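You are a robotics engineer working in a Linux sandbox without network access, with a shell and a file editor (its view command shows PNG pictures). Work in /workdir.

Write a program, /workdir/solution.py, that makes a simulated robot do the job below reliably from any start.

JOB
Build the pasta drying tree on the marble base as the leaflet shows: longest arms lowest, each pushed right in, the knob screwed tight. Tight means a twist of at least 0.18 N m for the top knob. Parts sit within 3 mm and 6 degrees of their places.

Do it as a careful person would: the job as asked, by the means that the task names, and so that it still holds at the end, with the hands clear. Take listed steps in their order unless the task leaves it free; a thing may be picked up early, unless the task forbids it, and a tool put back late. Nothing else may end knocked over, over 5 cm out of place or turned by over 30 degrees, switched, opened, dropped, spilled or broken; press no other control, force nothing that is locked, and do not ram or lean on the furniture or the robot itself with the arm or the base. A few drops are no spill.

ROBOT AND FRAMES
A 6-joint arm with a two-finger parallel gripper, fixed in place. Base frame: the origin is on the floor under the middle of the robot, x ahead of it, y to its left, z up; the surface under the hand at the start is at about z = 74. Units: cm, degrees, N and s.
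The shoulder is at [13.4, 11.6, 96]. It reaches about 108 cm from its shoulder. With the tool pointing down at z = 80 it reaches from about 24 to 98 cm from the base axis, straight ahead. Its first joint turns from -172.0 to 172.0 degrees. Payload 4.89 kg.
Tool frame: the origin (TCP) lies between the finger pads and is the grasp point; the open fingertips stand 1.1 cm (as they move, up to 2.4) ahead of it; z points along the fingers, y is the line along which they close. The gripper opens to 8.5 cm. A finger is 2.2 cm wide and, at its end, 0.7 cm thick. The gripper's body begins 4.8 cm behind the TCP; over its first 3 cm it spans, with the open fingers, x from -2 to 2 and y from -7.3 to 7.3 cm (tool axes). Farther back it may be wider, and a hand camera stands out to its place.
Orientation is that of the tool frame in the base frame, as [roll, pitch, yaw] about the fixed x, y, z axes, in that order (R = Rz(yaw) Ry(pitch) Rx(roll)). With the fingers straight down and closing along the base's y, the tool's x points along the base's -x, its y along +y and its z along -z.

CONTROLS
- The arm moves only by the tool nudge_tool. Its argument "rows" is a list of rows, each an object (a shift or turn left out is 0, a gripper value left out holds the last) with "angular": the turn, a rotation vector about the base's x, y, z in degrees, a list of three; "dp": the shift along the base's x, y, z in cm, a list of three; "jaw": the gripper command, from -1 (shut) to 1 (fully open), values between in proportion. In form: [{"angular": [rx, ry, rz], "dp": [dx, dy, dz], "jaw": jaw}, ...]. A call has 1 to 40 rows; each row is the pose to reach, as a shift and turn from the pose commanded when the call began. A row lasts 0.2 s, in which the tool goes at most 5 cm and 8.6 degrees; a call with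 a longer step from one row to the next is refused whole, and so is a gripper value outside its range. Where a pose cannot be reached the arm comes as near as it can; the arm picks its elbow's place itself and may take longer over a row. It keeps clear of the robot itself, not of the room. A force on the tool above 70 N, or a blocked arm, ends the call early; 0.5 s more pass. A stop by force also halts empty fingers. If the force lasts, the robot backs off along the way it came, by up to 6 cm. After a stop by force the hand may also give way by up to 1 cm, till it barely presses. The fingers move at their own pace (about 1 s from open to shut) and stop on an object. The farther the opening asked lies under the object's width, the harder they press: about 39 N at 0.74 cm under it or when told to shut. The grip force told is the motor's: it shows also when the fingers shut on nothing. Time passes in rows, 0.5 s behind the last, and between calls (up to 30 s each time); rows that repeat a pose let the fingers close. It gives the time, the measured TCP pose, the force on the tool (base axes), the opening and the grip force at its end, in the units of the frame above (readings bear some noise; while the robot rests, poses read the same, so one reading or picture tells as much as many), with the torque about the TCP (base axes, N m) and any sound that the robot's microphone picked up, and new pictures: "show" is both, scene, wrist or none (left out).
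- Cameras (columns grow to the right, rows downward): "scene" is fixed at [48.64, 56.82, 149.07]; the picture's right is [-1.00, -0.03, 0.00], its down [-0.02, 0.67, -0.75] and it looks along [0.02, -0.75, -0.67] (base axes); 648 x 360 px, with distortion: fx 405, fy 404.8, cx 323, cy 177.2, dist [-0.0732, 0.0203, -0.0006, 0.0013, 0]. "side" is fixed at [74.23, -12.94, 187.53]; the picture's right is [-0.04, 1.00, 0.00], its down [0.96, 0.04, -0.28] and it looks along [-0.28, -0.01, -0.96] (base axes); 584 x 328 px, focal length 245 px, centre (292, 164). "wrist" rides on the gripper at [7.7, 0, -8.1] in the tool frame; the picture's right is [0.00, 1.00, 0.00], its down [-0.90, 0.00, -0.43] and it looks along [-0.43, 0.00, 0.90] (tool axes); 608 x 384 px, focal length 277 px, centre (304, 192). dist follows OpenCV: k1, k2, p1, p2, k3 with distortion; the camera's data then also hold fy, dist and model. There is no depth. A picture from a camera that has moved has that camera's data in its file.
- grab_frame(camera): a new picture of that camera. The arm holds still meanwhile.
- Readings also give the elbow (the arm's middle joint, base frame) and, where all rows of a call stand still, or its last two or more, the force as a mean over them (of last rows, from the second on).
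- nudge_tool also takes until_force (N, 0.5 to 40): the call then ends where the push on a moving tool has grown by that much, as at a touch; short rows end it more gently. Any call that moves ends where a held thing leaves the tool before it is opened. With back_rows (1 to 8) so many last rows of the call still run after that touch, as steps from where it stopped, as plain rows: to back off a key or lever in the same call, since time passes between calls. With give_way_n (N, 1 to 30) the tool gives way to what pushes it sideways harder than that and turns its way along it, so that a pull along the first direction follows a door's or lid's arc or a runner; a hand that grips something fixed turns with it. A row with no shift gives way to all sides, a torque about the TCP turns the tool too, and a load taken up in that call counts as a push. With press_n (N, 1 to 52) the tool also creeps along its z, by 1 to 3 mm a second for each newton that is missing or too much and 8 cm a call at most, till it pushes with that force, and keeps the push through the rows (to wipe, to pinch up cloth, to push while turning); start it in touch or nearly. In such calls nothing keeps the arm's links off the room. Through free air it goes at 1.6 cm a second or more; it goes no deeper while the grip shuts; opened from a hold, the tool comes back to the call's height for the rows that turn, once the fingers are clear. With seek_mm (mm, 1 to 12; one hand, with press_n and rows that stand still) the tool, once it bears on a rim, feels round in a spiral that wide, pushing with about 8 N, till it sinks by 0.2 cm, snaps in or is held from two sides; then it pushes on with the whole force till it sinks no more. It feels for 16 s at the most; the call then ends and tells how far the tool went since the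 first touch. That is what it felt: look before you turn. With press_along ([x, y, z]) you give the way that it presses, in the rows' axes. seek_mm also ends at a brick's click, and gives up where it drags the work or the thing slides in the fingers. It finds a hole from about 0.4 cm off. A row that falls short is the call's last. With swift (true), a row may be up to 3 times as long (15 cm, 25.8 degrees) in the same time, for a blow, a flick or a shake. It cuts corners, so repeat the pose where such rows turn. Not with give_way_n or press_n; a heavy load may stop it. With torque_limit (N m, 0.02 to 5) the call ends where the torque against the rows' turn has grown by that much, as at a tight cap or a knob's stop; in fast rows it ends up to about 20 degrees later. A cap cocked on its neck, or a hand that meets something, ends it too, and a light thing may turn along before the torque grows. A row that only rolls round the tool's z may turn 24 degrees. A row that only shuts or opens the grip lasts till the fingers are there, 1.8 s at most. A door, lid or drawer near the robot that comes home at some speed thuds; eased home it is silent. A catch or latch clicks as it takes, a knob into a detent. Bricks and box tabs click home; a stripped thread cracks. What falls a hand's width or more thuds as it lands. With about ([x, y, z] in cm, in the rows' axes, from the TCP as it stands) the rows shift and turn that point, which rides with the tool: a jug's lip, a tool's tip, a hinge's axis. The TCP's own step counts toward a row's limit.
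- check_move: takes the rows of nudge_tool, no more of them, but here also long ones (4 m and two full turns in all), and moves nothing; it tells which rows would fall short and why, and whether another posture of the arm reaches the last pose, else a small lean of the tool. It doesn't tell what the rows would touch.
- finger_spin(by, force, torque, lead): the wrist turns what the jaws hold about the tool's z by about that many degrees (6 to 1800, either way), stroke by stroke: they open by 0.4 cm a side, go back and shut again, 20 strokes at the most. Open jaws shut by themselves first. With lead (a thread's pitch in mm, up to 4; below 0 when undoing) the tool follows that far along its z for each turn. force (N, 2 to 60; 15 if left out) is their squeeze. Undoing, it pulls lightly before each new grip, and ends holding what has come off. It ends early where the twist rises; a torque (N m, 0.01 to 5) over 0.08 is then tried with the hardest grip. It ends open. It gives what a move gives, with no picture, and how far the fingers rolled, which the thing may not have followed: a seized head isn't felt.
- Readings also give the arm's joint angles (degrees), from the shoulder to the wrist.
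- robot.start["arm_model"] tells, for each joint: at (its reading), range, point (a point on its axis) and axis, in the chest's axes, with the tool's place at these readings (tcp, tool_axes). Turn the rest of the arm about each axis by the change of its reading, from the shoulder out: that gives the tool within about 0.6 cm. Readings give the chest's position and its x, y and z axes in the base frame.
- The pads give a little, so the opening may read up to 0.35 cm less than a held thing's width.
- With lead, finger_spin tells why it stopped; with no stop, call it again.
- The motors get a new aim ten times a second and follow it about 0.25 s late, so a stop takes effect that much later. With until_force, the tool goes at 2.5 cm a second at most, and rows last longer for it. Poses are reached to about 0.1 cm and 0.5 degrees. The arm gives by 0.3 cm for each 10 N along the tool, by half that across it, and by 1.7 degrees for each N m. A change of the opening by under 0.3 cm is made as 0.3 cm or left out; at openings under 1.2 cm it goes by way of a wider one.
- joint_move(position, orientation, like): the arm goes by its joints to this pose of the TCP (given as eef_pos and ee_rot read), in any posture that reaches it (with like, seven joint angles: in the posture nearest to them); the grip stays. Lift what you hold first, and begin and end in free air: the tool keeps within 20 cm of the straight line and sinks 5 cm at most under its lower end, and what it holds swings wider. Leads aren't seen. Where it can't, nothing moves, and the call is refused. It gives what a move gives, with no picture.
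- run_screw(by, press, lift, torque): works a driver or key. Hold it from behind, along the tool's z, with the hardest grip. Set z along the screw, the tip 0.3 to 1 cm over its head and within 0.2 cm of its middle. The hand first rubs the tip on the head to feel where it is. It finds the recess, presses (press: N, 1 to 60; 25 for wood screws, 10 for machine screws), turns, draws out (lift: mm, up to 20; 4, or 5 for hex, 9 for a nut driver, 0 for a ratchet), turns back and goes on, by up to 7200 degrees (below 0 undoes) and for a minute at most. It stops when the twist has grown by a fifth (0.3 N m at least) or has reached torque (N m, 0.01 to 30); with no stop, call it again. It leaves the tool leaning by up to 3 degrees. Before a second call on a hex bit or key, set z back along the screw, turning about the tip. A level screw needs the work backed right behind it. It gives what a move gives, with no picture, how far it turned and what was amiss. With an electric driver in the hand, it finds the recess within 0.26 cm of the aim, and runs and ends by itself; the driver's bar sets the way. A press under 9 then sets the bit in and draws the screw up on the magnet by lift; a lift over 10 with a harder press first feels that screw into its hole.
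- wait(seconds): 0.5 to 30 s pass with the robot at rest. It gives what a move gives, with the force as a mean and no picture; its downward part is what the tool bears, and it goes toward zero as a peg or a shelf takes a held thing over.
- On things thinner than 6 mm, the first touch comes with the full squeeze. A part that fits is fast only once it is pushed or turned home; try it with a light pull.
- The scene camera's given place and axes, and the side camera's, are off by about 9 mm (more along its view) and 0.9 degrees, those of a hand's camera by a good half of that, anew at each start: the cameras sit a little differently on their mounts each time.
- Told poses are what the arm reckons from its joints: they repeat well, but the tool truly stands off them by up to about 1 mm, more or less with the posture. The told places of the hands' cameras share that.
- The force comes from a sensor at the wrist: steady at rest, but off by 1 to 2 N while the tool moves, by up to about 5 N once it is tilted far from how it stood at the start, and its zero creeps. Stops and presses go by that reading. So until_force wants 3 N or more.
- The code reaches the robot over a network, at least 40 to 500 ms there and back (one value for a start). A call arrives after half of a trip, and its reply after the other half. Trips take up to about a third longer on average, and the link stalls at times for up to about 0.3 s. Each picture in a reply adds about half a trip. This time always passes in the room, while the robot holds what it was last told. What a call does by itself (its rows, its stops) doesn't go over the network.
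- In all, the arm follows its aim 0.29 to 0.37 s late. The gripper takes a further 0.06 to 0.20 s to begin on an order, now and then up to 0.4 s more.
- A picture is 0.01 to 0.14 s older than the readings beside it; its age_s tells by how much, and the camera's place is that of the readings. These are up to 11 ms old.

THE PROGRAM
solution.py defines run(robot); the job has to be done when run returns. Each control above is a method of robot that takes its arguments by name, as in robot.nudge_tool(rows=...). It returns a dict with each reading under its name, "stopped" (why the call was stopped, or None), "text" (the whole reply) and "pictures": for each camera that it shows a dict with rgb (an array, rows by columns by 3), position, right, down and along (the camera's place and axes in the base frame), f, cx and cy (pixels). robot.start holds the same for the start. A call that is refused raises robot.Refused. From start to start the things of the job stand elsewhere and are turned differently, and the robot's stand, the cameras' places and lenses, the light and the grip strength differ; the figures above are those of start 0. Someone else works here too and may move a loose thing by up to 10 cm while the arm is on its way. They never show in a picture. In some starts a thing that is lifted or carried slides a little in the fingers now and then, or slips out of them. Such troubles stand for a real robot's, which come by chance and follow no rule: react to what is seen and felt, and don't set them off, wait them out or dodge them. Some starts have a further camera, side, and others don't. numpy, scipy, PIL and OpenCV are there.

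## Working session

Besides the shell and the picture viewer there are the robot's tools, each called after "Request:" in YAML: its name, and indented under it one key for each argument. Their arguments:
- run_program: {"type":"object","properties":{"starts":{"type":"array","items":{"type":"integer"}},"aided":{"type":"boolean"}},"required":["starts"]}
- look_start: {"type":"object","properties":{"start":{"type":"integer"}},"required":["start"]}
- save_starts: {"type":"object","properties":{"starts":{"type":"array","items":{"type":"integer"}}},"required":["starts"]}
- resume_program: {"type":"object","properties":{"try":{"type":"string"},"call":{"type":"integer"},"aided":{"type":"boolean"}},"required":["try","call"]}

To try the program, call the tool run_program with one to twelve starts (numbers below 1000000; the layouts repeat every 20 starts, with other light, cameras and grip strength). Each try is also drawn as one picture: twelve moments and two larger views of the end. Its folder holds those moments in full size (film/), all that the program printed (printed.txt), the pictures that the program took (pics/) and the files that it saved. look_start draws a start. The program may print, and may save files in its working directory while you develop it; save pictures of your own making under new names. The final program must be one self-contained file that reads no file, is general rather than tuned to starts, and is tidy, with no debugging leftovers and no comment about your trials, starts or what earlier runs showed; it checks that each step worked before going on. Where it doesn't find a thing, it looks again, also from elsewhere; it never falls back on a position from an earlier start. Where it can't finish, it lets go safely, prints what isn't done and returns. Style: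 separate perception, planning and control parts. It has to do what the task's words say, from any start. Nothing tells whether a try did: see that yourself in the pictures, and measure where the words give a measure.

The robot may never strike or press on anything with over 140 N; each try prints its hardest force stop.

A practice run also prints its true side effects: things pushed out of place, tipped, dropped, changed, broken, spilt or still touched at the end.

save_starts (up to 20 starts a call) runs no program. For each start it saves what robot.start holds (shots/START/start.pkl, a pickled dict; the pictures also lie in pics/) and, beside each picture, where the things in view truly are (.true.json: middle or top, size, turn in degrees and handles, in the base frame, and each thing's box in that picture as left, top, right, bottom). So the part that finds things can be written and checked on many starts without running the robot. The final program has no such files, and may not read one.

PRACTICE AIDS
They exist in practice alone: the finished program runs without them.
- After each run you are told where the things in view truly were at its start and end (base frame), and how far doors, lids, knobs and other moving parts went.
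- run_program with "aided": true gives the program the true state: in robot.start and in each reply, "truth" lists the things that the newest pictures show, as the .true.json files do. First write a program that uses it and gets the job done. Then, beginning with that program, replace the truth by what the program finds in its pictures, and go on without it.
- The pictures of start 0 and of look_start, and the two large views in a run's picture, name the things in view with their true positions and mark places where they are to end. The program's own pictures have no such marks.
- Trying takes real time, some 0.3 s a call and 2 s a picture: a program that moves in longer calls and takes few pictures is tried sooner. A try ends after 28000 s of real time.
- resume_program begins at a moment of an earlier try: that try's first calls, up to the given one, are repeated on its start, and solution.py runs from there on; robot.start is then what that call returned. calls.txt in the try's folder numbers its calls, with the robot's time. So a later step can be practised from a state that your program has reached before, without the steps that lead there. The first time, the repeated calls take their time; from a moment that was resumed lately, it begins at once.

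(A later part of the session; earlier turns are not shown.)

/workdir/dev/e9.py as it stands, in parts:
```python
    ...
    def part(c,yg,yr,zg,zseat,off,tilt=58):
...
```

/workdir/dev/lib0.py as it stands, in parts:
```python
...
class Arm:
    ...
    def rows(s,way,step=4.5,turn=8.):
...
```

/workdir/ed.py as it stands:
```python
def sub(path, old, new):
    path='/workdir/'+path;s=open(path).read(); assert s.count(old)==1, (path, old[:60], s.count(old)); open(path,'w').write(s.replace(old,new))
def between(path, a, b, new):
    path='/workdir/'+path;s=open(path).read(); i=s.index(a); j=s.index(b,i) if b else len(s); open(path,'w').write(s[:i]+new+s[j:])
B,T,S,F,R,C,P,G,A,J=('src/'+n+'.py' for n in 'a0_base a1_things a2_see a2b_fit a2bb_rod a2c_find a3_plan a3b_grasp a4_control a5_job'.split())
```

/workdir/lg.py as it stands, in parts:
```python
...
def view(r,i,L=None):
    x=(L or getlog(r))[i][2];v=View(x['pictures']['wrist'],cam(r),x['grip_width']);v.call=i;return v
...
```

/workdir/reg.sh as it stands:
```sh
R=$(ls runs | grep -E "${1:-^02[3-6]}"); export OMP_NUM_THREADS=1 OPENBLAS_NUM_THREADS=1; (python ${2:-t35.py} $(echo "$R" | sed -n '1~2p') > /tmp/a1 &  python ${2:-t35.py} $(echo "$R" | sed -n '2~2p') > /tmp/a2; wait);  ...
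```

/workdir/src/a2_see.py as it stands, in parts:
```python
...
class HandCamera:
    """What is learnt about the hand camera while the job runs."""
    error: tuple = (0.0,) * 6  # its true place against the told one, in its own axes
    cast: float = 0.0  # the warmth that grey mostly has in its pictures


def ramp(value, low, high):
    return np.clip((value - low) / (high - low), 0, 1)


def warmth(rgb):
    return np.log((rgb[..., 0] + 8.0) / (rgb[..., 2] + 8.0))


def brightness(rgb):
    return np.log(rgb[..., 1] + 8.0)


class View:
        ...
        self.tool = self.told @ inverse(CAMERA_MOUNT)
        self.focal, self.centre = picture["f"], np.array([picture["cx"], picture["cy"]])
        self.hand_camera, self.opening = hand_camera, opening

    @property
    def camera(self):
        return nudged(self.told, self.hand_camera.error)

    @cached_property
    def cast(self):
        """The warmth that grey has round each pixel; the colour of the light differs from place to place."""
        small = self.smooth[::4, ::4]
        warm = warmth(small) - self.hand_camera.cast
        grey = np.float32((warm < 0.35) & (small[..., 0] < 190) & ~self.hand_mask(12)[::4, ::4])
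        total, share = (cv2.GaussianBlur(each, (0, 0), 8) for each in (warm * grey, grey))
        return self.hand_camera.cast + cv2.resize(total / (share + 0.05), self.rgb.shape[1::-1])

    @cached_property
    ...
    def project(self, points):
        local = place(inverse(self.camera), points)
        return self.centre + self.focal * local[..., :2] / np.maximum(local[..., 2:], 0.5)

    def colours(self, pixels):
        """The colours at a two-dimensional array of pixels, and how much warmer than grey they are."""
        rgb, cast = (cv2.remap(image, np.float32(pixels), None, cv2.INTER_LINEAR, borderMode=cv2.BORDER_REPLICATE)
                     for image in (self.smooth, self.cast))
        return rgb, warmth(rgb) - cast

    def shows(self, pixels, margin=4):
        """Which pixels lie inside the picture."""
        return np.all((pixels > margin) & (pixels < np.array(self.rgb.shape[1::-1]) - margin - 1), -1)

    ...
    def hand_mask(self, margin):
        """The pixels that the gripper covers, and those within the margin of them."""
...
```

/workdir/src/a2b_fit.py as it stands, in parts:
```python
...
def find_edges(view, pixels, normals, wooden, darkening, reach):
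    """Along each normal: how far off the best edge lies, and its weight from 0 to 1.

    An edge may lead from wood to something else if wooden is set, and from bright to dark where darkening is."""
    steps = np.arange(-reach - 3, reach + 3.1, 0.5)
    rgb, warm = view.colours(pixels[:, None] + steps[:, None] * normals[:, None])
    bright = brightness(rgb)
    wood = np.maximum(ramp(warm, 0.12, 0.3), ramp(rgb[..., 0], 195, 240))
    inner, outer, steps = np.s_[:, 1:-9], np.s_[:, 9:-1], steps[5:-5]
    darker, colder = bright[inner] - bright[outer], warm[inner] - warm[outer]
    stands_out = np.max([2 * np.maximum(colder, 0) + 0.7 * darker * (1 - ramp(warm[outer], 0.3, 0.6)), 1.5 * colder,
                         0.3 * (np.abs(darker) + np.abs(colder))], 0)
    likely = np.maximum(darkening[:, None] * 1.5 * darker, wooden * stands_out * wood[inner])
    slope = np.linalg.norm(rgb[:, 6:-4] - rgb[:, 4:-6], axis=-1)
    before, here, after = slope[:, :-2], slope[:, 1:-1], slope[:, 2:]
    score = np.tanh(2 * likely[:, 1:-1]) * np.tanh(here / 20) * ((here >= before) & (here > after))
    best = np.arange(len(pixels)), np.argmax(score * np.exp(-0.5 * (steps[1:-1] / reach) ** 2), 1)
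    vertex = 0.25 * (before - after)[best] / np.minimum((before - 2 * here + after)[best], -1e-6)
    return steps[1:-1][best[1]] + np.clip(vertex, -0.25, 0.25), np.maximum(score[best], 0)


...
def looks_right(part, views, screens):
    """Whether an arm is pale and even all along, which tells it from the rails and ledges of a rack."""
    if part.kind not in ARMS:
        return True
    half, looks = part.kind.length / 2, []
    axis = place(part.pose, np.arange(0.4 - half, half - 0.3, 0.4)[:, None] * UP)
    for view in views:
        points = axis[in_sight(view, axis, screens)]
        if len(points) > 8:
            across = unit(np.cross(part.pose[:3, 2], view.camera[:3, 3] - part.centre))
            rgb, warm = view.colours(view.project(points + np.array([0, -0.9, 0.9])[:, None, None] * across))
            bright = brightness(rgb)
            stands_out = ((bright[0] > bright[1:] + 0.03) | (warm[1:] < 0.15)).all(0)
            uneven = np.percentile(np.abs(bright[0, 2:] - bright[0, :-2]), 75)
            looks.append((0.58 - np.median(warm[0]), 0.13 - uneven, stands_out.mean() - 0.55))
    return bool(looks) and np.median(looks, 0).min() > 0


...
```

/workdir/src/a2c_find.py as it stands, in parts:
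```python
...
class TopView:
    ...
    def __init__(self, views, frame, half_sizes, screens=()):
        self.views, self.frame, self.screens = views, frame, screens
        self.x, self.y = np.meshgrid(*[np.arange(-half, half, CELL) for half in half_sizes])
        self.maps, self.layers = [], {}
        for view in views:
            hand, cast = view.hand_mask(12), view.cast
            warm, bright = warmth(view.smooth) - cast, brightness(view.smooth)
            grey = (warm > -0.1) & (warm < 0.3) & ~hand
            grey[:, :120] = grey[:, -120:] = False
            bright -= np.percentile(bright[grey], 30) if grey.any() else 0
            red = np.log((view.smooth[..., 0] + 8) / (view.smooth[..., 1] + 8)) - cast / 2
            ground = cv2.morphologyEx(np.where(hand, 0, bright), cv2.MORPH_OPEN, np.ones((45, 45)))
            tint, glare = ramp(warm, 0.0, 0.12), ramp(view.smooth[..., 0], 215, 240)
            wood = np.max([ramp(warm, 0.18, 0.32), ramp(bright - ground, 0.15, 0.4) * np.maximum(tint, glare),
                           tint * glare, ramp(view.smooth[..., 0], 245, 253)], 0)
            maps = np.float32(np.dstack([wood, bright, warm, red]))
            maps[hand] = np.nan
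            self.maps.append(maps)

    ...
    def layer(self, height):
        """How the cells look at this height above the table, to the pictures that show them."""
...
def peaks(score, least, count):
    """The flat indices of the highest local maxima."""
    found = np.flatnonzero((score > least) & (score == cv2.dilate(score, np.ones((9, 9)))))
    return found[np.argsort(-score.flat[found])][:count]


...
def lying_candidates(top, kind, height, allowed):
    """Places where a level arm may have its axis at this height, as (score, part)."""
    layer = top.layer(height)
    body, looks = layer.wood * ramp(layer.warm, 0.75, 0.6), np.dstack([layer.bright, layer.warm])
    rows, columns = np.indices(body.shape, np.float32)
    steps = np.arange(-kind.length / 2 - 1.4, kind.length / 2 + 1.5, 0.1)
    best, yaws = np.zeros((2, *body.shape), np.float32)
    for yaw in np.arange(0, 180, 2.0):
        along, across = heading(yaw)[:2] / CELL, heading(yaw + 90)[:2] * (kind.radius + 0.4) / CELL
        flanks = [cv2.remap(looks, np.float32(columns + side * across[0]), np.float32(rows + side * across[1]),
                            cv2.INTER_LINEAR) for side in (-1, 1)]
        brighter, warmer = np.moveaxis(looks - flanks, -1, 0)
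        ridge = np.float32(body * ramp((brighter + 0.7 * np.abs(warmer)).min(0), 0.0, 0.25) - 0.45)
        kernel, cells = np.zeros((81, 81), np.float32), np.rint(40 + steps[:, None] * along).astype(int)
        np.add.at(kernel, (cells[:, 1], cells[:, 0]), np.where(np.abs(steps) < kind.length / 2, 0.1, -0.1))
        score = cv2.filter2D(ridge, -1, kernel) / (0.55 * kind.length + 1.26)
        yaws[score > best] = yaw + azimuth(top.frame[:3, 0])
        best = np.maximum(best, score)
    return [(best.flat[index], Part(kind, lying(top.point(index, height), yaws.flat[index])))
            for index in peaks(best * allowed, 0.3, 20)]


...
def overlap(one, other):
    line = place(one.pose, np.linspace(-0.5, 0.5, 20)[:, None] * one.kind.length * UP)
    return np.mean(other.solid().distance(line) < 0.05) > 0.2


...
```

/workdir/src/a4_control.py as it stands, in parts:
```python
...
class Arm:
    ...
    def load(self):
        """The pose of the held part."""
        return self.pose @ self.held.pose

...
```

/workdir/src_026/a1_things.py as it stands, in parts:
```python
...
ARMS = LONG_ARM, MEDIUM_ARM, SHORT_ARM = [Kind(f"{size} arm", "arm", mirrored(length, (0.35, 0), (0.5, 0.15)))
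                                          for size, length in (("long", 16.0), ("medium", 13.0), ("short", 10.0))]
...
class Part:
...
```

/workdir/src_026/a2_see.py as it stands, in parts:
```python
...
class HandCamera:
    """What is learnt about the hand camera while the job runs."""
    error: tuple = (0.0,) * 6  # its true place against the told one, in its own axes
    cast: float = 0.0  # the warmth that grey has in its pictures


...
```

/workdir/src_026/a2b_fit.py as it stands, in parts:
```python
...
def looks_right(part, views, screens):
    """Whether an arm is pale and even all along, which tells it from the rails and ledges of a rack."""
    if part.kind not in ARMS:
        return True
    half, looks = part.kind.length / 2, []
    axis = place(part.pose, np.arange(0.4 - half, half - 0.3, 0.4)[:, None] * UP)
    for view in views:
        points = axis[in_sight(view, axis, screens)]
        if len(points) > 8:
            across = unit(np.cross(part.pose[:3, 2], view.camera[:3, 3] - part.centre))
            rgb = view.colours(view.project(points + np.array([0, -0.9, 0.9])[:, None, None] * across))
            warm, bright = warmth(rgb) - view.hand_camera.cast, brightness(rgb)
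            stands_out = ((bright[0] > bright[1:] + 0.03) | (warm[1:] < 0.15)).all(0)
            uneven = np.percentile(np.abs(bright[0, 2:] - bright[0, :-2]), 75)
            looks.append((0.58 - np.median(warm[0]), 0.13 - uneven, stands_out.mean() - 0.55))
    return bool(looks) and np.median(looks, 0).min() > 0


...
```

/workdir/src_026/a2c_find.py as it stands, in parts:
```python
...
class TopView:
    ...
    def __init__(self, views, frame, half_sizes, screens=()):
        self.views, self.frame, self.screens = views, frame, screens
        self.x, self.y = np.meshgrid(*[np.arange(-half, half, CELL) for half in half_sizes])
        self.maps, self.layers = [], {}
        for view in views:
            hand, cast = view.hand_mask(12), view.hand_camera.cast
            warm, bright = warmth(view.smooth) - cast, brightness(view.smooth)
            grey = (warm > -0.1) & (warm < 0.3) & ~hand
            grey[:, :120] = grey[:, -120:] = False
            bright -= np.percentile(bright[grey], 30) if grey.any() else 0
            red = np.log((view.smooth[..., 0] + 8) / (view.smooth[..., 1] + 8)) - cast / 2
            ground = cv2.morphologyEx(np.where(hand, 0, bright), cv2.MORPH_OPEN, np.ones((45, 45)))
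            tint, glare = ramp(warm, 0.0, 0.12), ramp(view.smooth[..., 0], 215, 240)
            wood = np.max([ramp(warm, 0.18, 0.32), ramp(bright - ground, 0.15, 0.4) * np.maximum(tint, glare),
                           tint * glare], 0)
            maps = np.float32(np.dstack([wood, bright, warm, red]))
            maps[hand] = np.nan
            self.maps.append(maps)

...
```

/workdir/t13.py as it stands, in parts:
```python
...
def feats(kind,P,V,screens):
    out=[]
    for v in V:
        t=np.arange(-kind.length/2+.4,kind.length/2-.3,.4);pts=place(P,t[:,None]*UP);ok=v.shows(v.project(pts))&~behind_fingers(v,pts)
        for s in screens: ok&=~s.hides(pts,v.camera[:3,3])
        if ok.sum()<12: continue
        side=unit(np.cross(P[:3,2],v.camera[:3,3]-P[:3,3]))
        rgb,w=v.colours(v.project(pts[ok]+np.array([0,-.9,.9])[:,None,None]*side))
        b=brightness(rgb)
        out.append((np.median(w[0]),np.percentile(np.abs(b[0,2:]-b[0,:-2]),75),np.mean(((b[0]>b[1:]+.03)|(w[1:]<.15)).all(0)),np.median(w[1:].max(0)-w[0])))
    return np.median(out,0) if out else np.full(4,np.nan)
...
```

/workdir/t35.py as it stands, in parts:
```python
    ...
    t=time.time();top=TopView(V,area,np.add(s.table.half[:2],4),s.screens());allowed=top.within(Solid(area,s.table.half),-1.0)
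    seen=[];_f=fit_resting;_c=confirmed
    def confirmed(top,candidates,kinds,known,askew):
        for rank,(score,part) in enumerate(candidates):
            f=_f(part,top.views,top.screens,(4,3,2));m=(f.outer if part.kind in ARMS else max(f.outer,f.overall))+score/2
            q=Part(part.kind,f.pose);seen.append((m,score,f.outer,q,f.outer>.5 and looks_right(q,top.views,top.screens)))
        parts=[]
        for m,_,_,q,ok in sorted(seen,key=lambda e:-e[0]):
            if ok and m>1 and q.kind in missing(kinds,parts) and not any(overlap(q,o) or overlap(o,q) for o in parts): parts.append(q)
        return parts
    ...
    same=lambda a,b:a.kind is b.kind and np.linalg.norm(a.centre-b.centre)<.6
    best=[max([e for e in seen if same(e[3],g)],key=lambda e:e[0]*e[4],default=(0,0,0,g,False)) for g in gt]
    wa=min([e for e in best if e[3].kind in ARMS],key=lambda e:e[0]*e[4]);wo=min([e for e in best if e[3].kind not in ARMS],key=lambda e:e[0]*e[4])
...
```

```bash
cd /workdir && python - <<'E'
from ed import *
between(S,"    def colours","    def shows",'''    def sample(self, image, pixels):
        """The values of one of its images at a two-dimensional array of pixels."""
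        return cv2.remap(image, np.float32(pixels), None, cv2.INTER_LINEAR, borderMode=cv2.BORDER_REPLICATE)

''')
sub(F,'''    rgb, warm = view.colours(pixels[:, None] + steps[:, None] * normals[:, None])
    bright = brightness(rgb)
''','''    rgb = view.sample(view.smooth, pixels[:, None] + steps[:, None] * normals[:, None])
    warm, bright = warmth(rgb) - view.hand_camera.cast, brightness(rgb)
''')
sub(F,'''            rgb, warm = view.colours(view.project(points + np.array([0, -0.9, 0.9])[:, None, None] * across))
            bright = brightness(rgb)
''','''            pixels = view.project(points + np.array([0, -0.9, 0.9])[:, None, None] * across)
            rgb = view.sample(view.smooth, pixels)
            warm, bright = warmth(rgb) - view.sample(view.cast, pixels), brightness(rgb)
''')
sub('t13.py',"""        rgb,w=v.colours(v.project(pts[ok]+np.array([0,-.9,.9])[:,None,None]*side))
        b""","""        px=v.project(pts[ok]+np.array([0,-.9,.9])[:,None,None]*side);rgb=v.sample(v.smooth,px);w=warmth(rgb)-v.sample(v.cast,px)
        b""")
sub('t35.py',"q=Part(part.kind,f.pose);seen","q=Part(part.kind,f.pose);rows.append((q,score,f.support,feats(q.kind,q.pose,V,top.screens) if q.kind in ARMS else np.zeros(4)));seen")
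sub('t35.py',"    seen=[];","    rows=[];seen=[];")
sub('t35.py',"    best=[max","    pickle.dump([(q.kind.name,any(same(q,g) for g in gt),any(overlap(q,g) or overlap(g,q) for g in gt),q.pose,sc,su,ft) for q,sc,su,ft in rows],open(f'runs/{r}/cands.pkl','wb'))\n    best=[max")
E
bash reg.sh '^0(2[3-6]|32)' t35.py > /tmp/after; grep -v '19 19' /tmp/after; cat > t46.py <<'E'
import pickle,glob,numpy as np
np.set_printoptions(precision=2,suppress=True,linewidth=150)
T=[];F=[]
for f in sorted(glob.glob('runs/*/cands.pkl')):
    s=int(f.split('start')[1][:3]);seen=[]
    for n,true,ov,P,sc,su,ft in sorted(pickle.load(open(f,'rb')),key=lambda e:-np.nansum(e[5])-e[4]):
        if 'arm' not in n: continue
        row=(s,{'l':16,'m':13,'s':10}[n[0]],ov,sc,su[0],su[1],*ft)
        if true and not any(np.linalg.norm(P[:3,3]-q)<1 for q in seen): T.append(row);seen.append(P[:3,3])
        elif not true and min(su[:2])>.4: F.append(row)
    if len(seen)<12: print('missing in',s)
T=np.array(T);F=np.array(F);print(len(T),len(F))
print('true pct',np.percentile(T[:,3:],[0,1,5,50,99,100],0))
for name,m in (('now',lambda X:X[:,4:6].min(1)+X[:,3]/2),('rim',lambda X:.3*X[:,4]+.7*X[:,5]+X[:,3]/2),('rim+len',lambda X:.4*X[:,4]+.6*X[:,5]+X[:,3]/2+.0*X[:,1]),('rimonly',lambda X:X[:,5]+X[:,3]/2)):
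    t,f=m(T),m(F);gap=[t[T[:,0]==s].min()-f[F[:,0]==s].max() for s in np.unique(F[:,0])];print(name,np.sort(t)[:6],np.sort(f)[::-1][:6],np.sort(gap)[:6])
print(F[F[:,2]==0]);print(T[np.argsort(T[:,3])[:5]])
E
python t46.py
```

```text
306 18 18 | short a m0.00 s0.00 o0.00 | knob m1.36 s0.96 o0.88 | F short a m1.08 s0.91 o0.62 | free -
missing in 306
575 1635
true pct [[ 0.78  0.71  0.68 -0.    0.    0.73 -0.12]
 [ 0.86  0.75  0.77  0.01  0.    0.86 -0.02]
 [ 0.92  0.83  0.86  0.12  0.01  0.93  0.07]
 [ 0.97  0.96  0.98  0.38  0.04  1.    0.23]
 [ 0.99  1.    1.    0.49  0.08  1.    0.54]
 [ 0.99  1.    1.    0.51  0.09  1.    0.59]]
now [1.15 1.16 1.17 1.18 1.19 1.2 ] [1.25 1.24 1.22 1.22 1.22 1.21] [0.02 0.02 0.04 0.04 0.05 0.05]
rim [1.24 1.24 1.24 1.26 1.26 1.28] [1.31 1.29 1.29 1.28 1.28 1.28] [0.01 0.02 0.03 0.04 0.04 0.04]
rim+len [1.23 1.26 1.26 1.26 1.26 1.29] [1.34 1.31 1.31 1.3  1.3  1.3 ] [-0.03  0.01  0.02  0.02  0.02  0.03]
rimonly [1.16 1.19 1.2  1.23 1.25 1.25] [1.39 1.35 1.3  1.27 1.25 1.24] [-0.01  0.02  0.02  0.05  0.06  0.06]
[[200.    13.     0.     0.42   0.66   0.71   0.57   0.33   0.65   0.05]
 [200.    16.     0.     0.37   0.63   0.75   0.47   0.23   0.72   0.18]
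 [200.    13.     0.     0.41   0.68   0.61   0.56   0.34   0.61   0.05]
 [201.    13.     0.     0.39   0.66   0.59   0.55   0.31   0.61   0.02]
 [201.    13.     0.     0.4    0.55   0.55   0.51   0.32   0.61   0.14]
 [201.    16.     0.     0.4    0.6    0.4    0.57   0.33   0.68   0.02]
 [204.    13.     0.     0.37   0.59   0.64   0.54   0.31   0.58   0.  ]
 [207.    16.     0.     0.46   0.65   0.62   0.58   0.3    0.64  -0.02]
 [207.    16.     0.     0.47   0.64   0.5    0.57   0.28   0.62   0.02]
 [208.    16.     0.     0.43   0.65   0.72   0.55   0.3    0.62  -0.01]
 [208.    13.     0.     0.42   0.66   0.68   0.46   0.18   0.74   0.06]
 [208.    13.     0.     0.41   0.65   0.61   0.51   0.22   0.71   0.06]
 [210.    13.     0.     0.62   0.43   0.42  -0.11   0.01   1.     0.05]
 [211.    13.     0.     0.41   0.65   0.62   0.54   0.33   0.59   0.01]
 [211.    13.     0.     0.36   0.64   0.5    0.56   0.33   0.61   0.08]
 [212.    13.     0.     0.31   0.61   0.47   0.54   0.35   0.55   0.09]
 [213.    13.     0.     0.42   0.67   0.62   0.55   0.27   0.65   0.1 ]
 [213.    16.     0.     0.44   0.62   0.42   0.5    0.35   0.64   0.06]
 [216.    13.     0.     0.41   0.66   0.62   0.49   0.24   0.61   0.01]
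 [217.    13.     0.     0.35   0.62   0.77   0.54   0.3    0.55   0.08]
 [222.    16.     0.     0.39   0.66   0.75   0.5    0.34   0.59   0.12]
 [300.    16.     0.     0.37   0.62   0.77   0.54   0.24   0.67   0.09]
 [300.    13.     0.     0.39   0.68   0.58   0.5    0.34   0.65   0.13]
 [300.    13.     0.     0.37   0.61   0.5    0.5    0.29   0.65   0.14]
 [301.    16.     0.     0.4    0.69   0.76   0.55   0.25   0.67   0.07]
 [301.    16.     0.     0.42   0.64   0.77   0.47   0.28   0.64   0.12]
 [301.    13.     0.     0.38   0.67   0.76   0.53   0.26   0.65   0.05]
 [301.    13.     0.     0.4    0.67   0.62   0.54   0.25   0.65   0.06]
 [301.    13.     0.     0.38   0.65   0.55   0.52   0.29   0.61   0.05]
 [304.    16.     0.     0.46   0.63   0.64   0.56   0.26   0.64   0.01]
 [304.    13.     0.     0.4    0.61   0.66   0.55   0.27   0.58   0.05]
 [304.    13.     0.     0.41   0.65   0.46   0.55   0.27   0.61   0.02]
 [306.    16.     0.     0.36   0.63   0.64   0.51   0.25   0.69   0.04]
 [306.    13.     0.     0.37   0.64   0.52   0.5    0.35   0.65   0.02]
 [308.    13.     0.     0.39   0.55   0.63   0.43   0.23   0.68   0.04]
 [308.    13.     0.     0.36   0.56   0.43   0.41   0.22   0.85   0.05]
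 [308.    16.     0.     0.37   0.52   0.42   0.57   0.32   0.71   0.06]
 [311.    13.     0.     0.36   0.65   0.67   0.55   0.4    0.65   0.06]
 [311.    13.     0.     0.39   0.59   0.54   0.55   0.41   0.61   0.06]
 [320.    13.     0.     0.41   0.67   0.72   0.56   0.33   0.61   0.17]
 [320.    13.     0.     0.37   0.61   0.5    0.55   0.35   0.58   0.07]
 [325.    13.     0.     0.4    0.64   0.65   0.56   0.31   0.52   0.01]
 [412.    13.     0.     0.42   0.69   0.55   0.4    0.17   0.84   0.07]
 [412.    13.     0.     0.42   0.51   0.47   0.32   0.1    0.93   0.17]
 [423.    16.     0.     0.36   0.65   0.75   0.5    0.28   0.62   0.06]
 [423.    13.     0.     0.38   0.64   0.67   0.5    0.36   0.5    0.11]
 [459.    13.     0.     0.36   0.65   0.84   0.55   0.45   0.68   0.05]
 [459.    13.     0.     0.39   0.63   0.68   0.55   0.46   0.73   0.07]
 [459.    13.     0.     0.35   0.66   0.56   0.53   0.43   0.68   0.13]
 [459.    13.     0.     0.4    0.61   0.54   0.49   0.35   0.58   0.04]
 [459.    16.     0.     0.35   0.58   0.41   0.51   0.37   0.76   0.08]
 [473.    13.     0.     0.41   0.59   0.79   0.57   0.29   0.66   0.03]
 [480.    13.     0.     0.38   0.62   0.71   0.52   0.27   0.63   0.09]
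 [493.    13.     0.     0.57   1.     0.67    nan    nan    nan    nan]]
[[304.    13.     1.     0.78   0.9    0.91   0.49   0.06   0.88   0.07]
 [210.    13.     1.     0.8    0.88   0.96   0.44   0.05   1.     0.23]
 [210.    16.     1.     0.81   0.84   0.97   0.34   0.05   1.     0.24]
 [210.    10.     1.     0.84   0.85   0.99   0.37   0.06   1.     0.5 ]
 [459.    13.     1.     0.85   0.81   0.85   0.17   0.02   1.     0.44]]
```

```bash
cd /workdir && cat > t47.py <<'E'
import pickle,glob,numpy as np
np.set_printoptions(precision=2,suppress=True,linewidth=150)
for name,m in (('now',lambda e:min(e[5][:2])+e[4]/2),('mean',lambda e:.4*e[5][0]+.6*e[5][1]+e[4]/2),('rim',lambda e:.25*e[5][0]+.75*e[5][1]+e[4]/2),('prod',lambda e:e[5][0]*e[5][1]+e[4]/2)):
    G=[]
    for f in sorted(glob.glob('runs/*/cands.pkl')):
        C=[e for e in pickle.load(open(f,'rb')) if 'arm' in e[0] and np.isfinite(e[5][:2]).all()]
        for t in C:
            if t[1]:
                here=[e for e in C if np.linalg.norm(np.cross(e[3][:3,3]-t[3][:3,3],t[3][:3,2]))<1 and np.linalg.norm(e[3][:3,3]-t[3][:3,3])<6]
                G.append(max(m(e) for e in here if e[1])-max([m(e) for e in here if not e[1]] or [0]))
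    print(name,np.sort(G)[:14])
E
python t47.py; python - <<'E'
from ed import *
between(S,"    @cached_property\n    def cast","    @cached_property\n    def edge_energy","")
between(S,"    def sample","    def shows",'''    def colours(self, pixels):
        """The colours at a two-dimensional array of pixels."""
        return cv2.remap(self.smooth, np.float32(pixels), None, cv2.INTER_LINEAR, borderMode=cv2.BORDER_REPLICATE)

''')
sub(S,"the warmth that grey mostly has in its pictures","the warmth that grey has in its pictures")
sub(F,"view.sample(view.smooth, pixels[:, None] + steps","view.colours(pixels[:, None] + steps")
sub(F,'''            pixels = view.project(points + np.array([0, -0.9, 0.9])[:, None, None] * across)
            rgb = view.sample(view.smooth, pixels)
            warm, bright = warmth(rgb) - view.sample(view.cast, pixels), brightness(rgb)
''','''            rgb = view.colours(view.project(points + np.array([0, -0.9, 0.9])[:, None, None] * across))
            warm, bright = warmth(rgb) - view.hand_camera.cast, brightness(rgb)
''')
sub(F,"(0.58 - np.median(warm[0]),","(0.72 - np.median(warm[0]),")
sub('t13.py',"rgb=v.sample(v.smooth,px);w=warmth(rgb)-v.sample(v.cast,px)","rgb=v.colours(px);w=warmth(rgb)-v.hand_camera.cast")
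sub(C,"hand, cast = view.hand_mask(12), view.cast","hand, cast = view.hand_mask(12), view.hand_camera.cast")
sub(C,"ramp(layer.warm, 0.75, 0.6)","ramp(layer.warm, 0.85, 0.65)")
sub(C,"peaks(best * allowed, 0.3, 20)","peaks(best * allowed, 0.3, 36)")
E
bash reg.sh '^0(2[3-6]|32)' t35.py > /tmp/after; grep -v '19 19\ .*free -' /tmp/after; python t46.py | head -12; python t47.py
```

```text
now [0.04 0.06 0.08 0.08 0.08 0.11 0.11 0.11 0.11 0.11 0.11 0.12 0.12 0.13]
mean [0.03 0.03 0.04 0.05 0.06 0.07 0.07 0.07 0.08 0.08 0.08 0.08 0.09 0.09]
rim [0.03 0.05 0.05 0.07 0.07 0.08 0.08 0.09 0.1  0.1  0.1  0.1  0.1  0.1 ]
prod [0.03 0.03 0.04 0.07 0.08 0.08 0.09 0.09 0.1  0.1  0.1  0.11 0.12 0.12]
205 19 19 | long ar m1.17 s0.96 o0.69 | long sl m1.38 s0.81 o0.94 | F short a m1.14 s0.83 o0.73 | free short a m0.73 s0.41 o0.52
300 19 19 | long ar m1.23 s0.96 o0.75 | long sl m1.31 s0.68 o0.94 | F short a m1.17 s0.91 o0.72 | free short s m0.78 s0.51 o0.51
322 19 19 | short a m1.26 s0.95 o0.79 | long sl m1.38 s0.82 o0.94 | F short a m1.20 s0.81 o0.79 | free knob m0.74 s0.40 o0.54
424 19 19 | short a m1.40 s0.98 o0.91 | short s m1.41 s0.85 o0.97 | F medium  m1.12 s0.84 o0.70 | free medium  m0.74 s0.39 o0.55
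576 1835
true pct [[ 0.78  0.71  0.69  0.02  0.    0.71 -0.12]
 [ 0.91  0.75  0.77  0.03  0.    0.84 -0.02]
 [ 0.94  0.82  0.86  0.13  0.01  0.93  0.07]
 [ 0.97  0.96  0.98  0.41  0.04  1.    0.23]
 [ 0.99  1.    1.    0.54  0.08  1.    0.55]
 [ 0.99  1.    1.    0.59  0.09  1.    0.59]]
now [1.17 1.2  1.2  1.21 1.21 1.21] [ nan  nan 1.25 1.24 1.22 1.22] [0.03 0.03 0.04 0.05 0.05 0.06]
rim [1.25 1.26 1.26 1.27 1.27 1.28] [ nan  nan 1.32 1.29 1.29 1.29] [0.02 0.03 0.03 0.03 0.05 0.05]
rim+len [1.26 1.27 1.27 1.27 1.28 1.29] [ nan  nan 1.34 1.31 1.31 1.3 ] [0.   0.02 0.02 0.02 0.02 0.04]
rimonly [1.17 1.2  1.21 1.23 1.25 1.25] [ nan  nan 1.4  1.4  1.36 1.34] [0.   0.01 0.01 0.03 0.06 0.06]
[[200.    13.     0.   ...   0.33   0.65   0.04]
now [0.05 0.06 0.06 0.09 0.11 0.11 0.11 0.11 0.12 0.12 0.12 0.12 0.13 0.13]
mean [0.02 0.04 0.06 0.06 0.07 0.07 0.08 0.08 0.08 0.08 0.09 0.09 0.09 0.09]
rim [0.04 0.04 0.08 0.08 0.08 0.09 0.09 0.09 0.1  0.1  0.1  0.1  0.1  0.11]
prod [0.02 0.04 0.07 0.07 0.08 0.09 0.1  0.1  0.11 0.11 0.11 0.11 0.12 0.12]grep: warning: stray \ before white space
```

```bash
cd /workdir && grep -n "cast" src/*.py | cut -c1-150; sed -i "s/for name,m in .*/for name,m in [(b,lambda e,b=b:min(e[5][:2])+e[4]\/2+b*{'l':16,'m':13,'s':10}[e[0][0]]) for b in (0,.01,.02,.03,.04)]:/" t47.py && python t47.py
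```

```text
src/a2_see.py:10:    cast: float = 0.0  # the warmth that grey has in its pictures
src/a2b_fit.py:18:        points, tangents, outward = np.broadcast_arrays(points, tangents, outward)
src/a2b_fit.py:83:    warm, bright = warmth(rgb) - view.hand_camera.cast, brightness(rgb)
src/a2b_fit.py:226:            warm, bright = warmth(rgb) - view.hand_camera.cast, brightness(rgb)
src/a2c_find.py:17:            hand, cast = view.hand_mask(12), view.hand_camera.cast
src/a2c_find.py:18:            warm, bright = warmth(view.smooth) - cast, brightness(view.smooth)
src/a2c_find.py:22:            red = np.log((view.smooth[..., 0] + 8) / (view.smooth[..., 1] + 8)) - cast / 2
src/a5_job.py:69:        """Learns the camera's place and colour cast, until the site is known."""
src/a5_job.py:72:            self.arm.hand_camera.cast, self.arm.hand_camera.error = float(np.median(greys)), calibrate(views)
0 [0.05 0.06 0.06 0.09 0.11 0.11 0.11 0.11 0.12 0.12 0.12 0.12 0.13 0.13]
0.01 [0.08 0.09 0.12 0.12 0.14 0.14 0.15 0.15 0.15 0.15 0.16 0.17 0.17 0.17]
0.02 [0.11 0.12 0.12 0.15 0.17 0.17 0.17 0.18 0.18 0.18 0.19 0.19 0.2  0.2 ]
0.03 [0.09 0.14 0.15 0.16 0.18 0.18 0.2  0.2  0.21 0.21 0.21 0.22 0.22 0.23]
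0.04 [0.06 0.13 0.15 0.17 0.17 0.18 0.19 0.19 0.21 0.21 0.21 0.22 0.22 0.22]
```

```bash
cd /workdir && ls && wc -l src/*.py && cat mk.sh
```

```text
dev
ed.py
env.py
fake.py
gt.pkl
lc.py
lg.py
mk.sh
ortho.py
ortho2.py
pics
reg.sh
runs
shots
solution.py
src
src_019
src_024
src_026
start0
t.py
t10.py
t11.py
t12.py
t13.py
t14.py
t15.py
t16.py
t17.py
t18.py
t19.py
t2.py
t20.py
t21.py
t22.py
t23.py
t24.py
t25.py
t26.py
t27.py
t28.py
t29.py
t3.py
t30.py
t31.py
t32.py
t33.py
t34.py
t35.py
t36.py
t37.py
t38.py
t39.py
t4.py
t40.py
t41.py
t42.py
t43.py
t44.py
t45.py
t46.py
t47.py
t5.py
t6.py
t7.py
t8.py
t9.py
t_kin.py
t_plan.py
tr.py
v
vw.py
   125 src/a0_base.py
   129 src/a1_things.py
   111 src/a2_see.py
   274 src/a2b_fit.py
    58 src/a2bb_rod.py
   272 src/a2c_find.py
   166 src/a3_plan.py
   364 src/a3b_grasp.py
   160 src/a4_control.py
   512 src/a5_job.py
  2171 total
#!/bin/bash
cd /workdir; if [ "$1" = final ]; then cat src/a*.py > solution.py; else cat src/a*.py dev/rec.py "$@" > solution.py; fi; python -m pyflakes solution.py 2>/dev/null; python -c "import ast;ast.parse(open('solution.py').read())"
```

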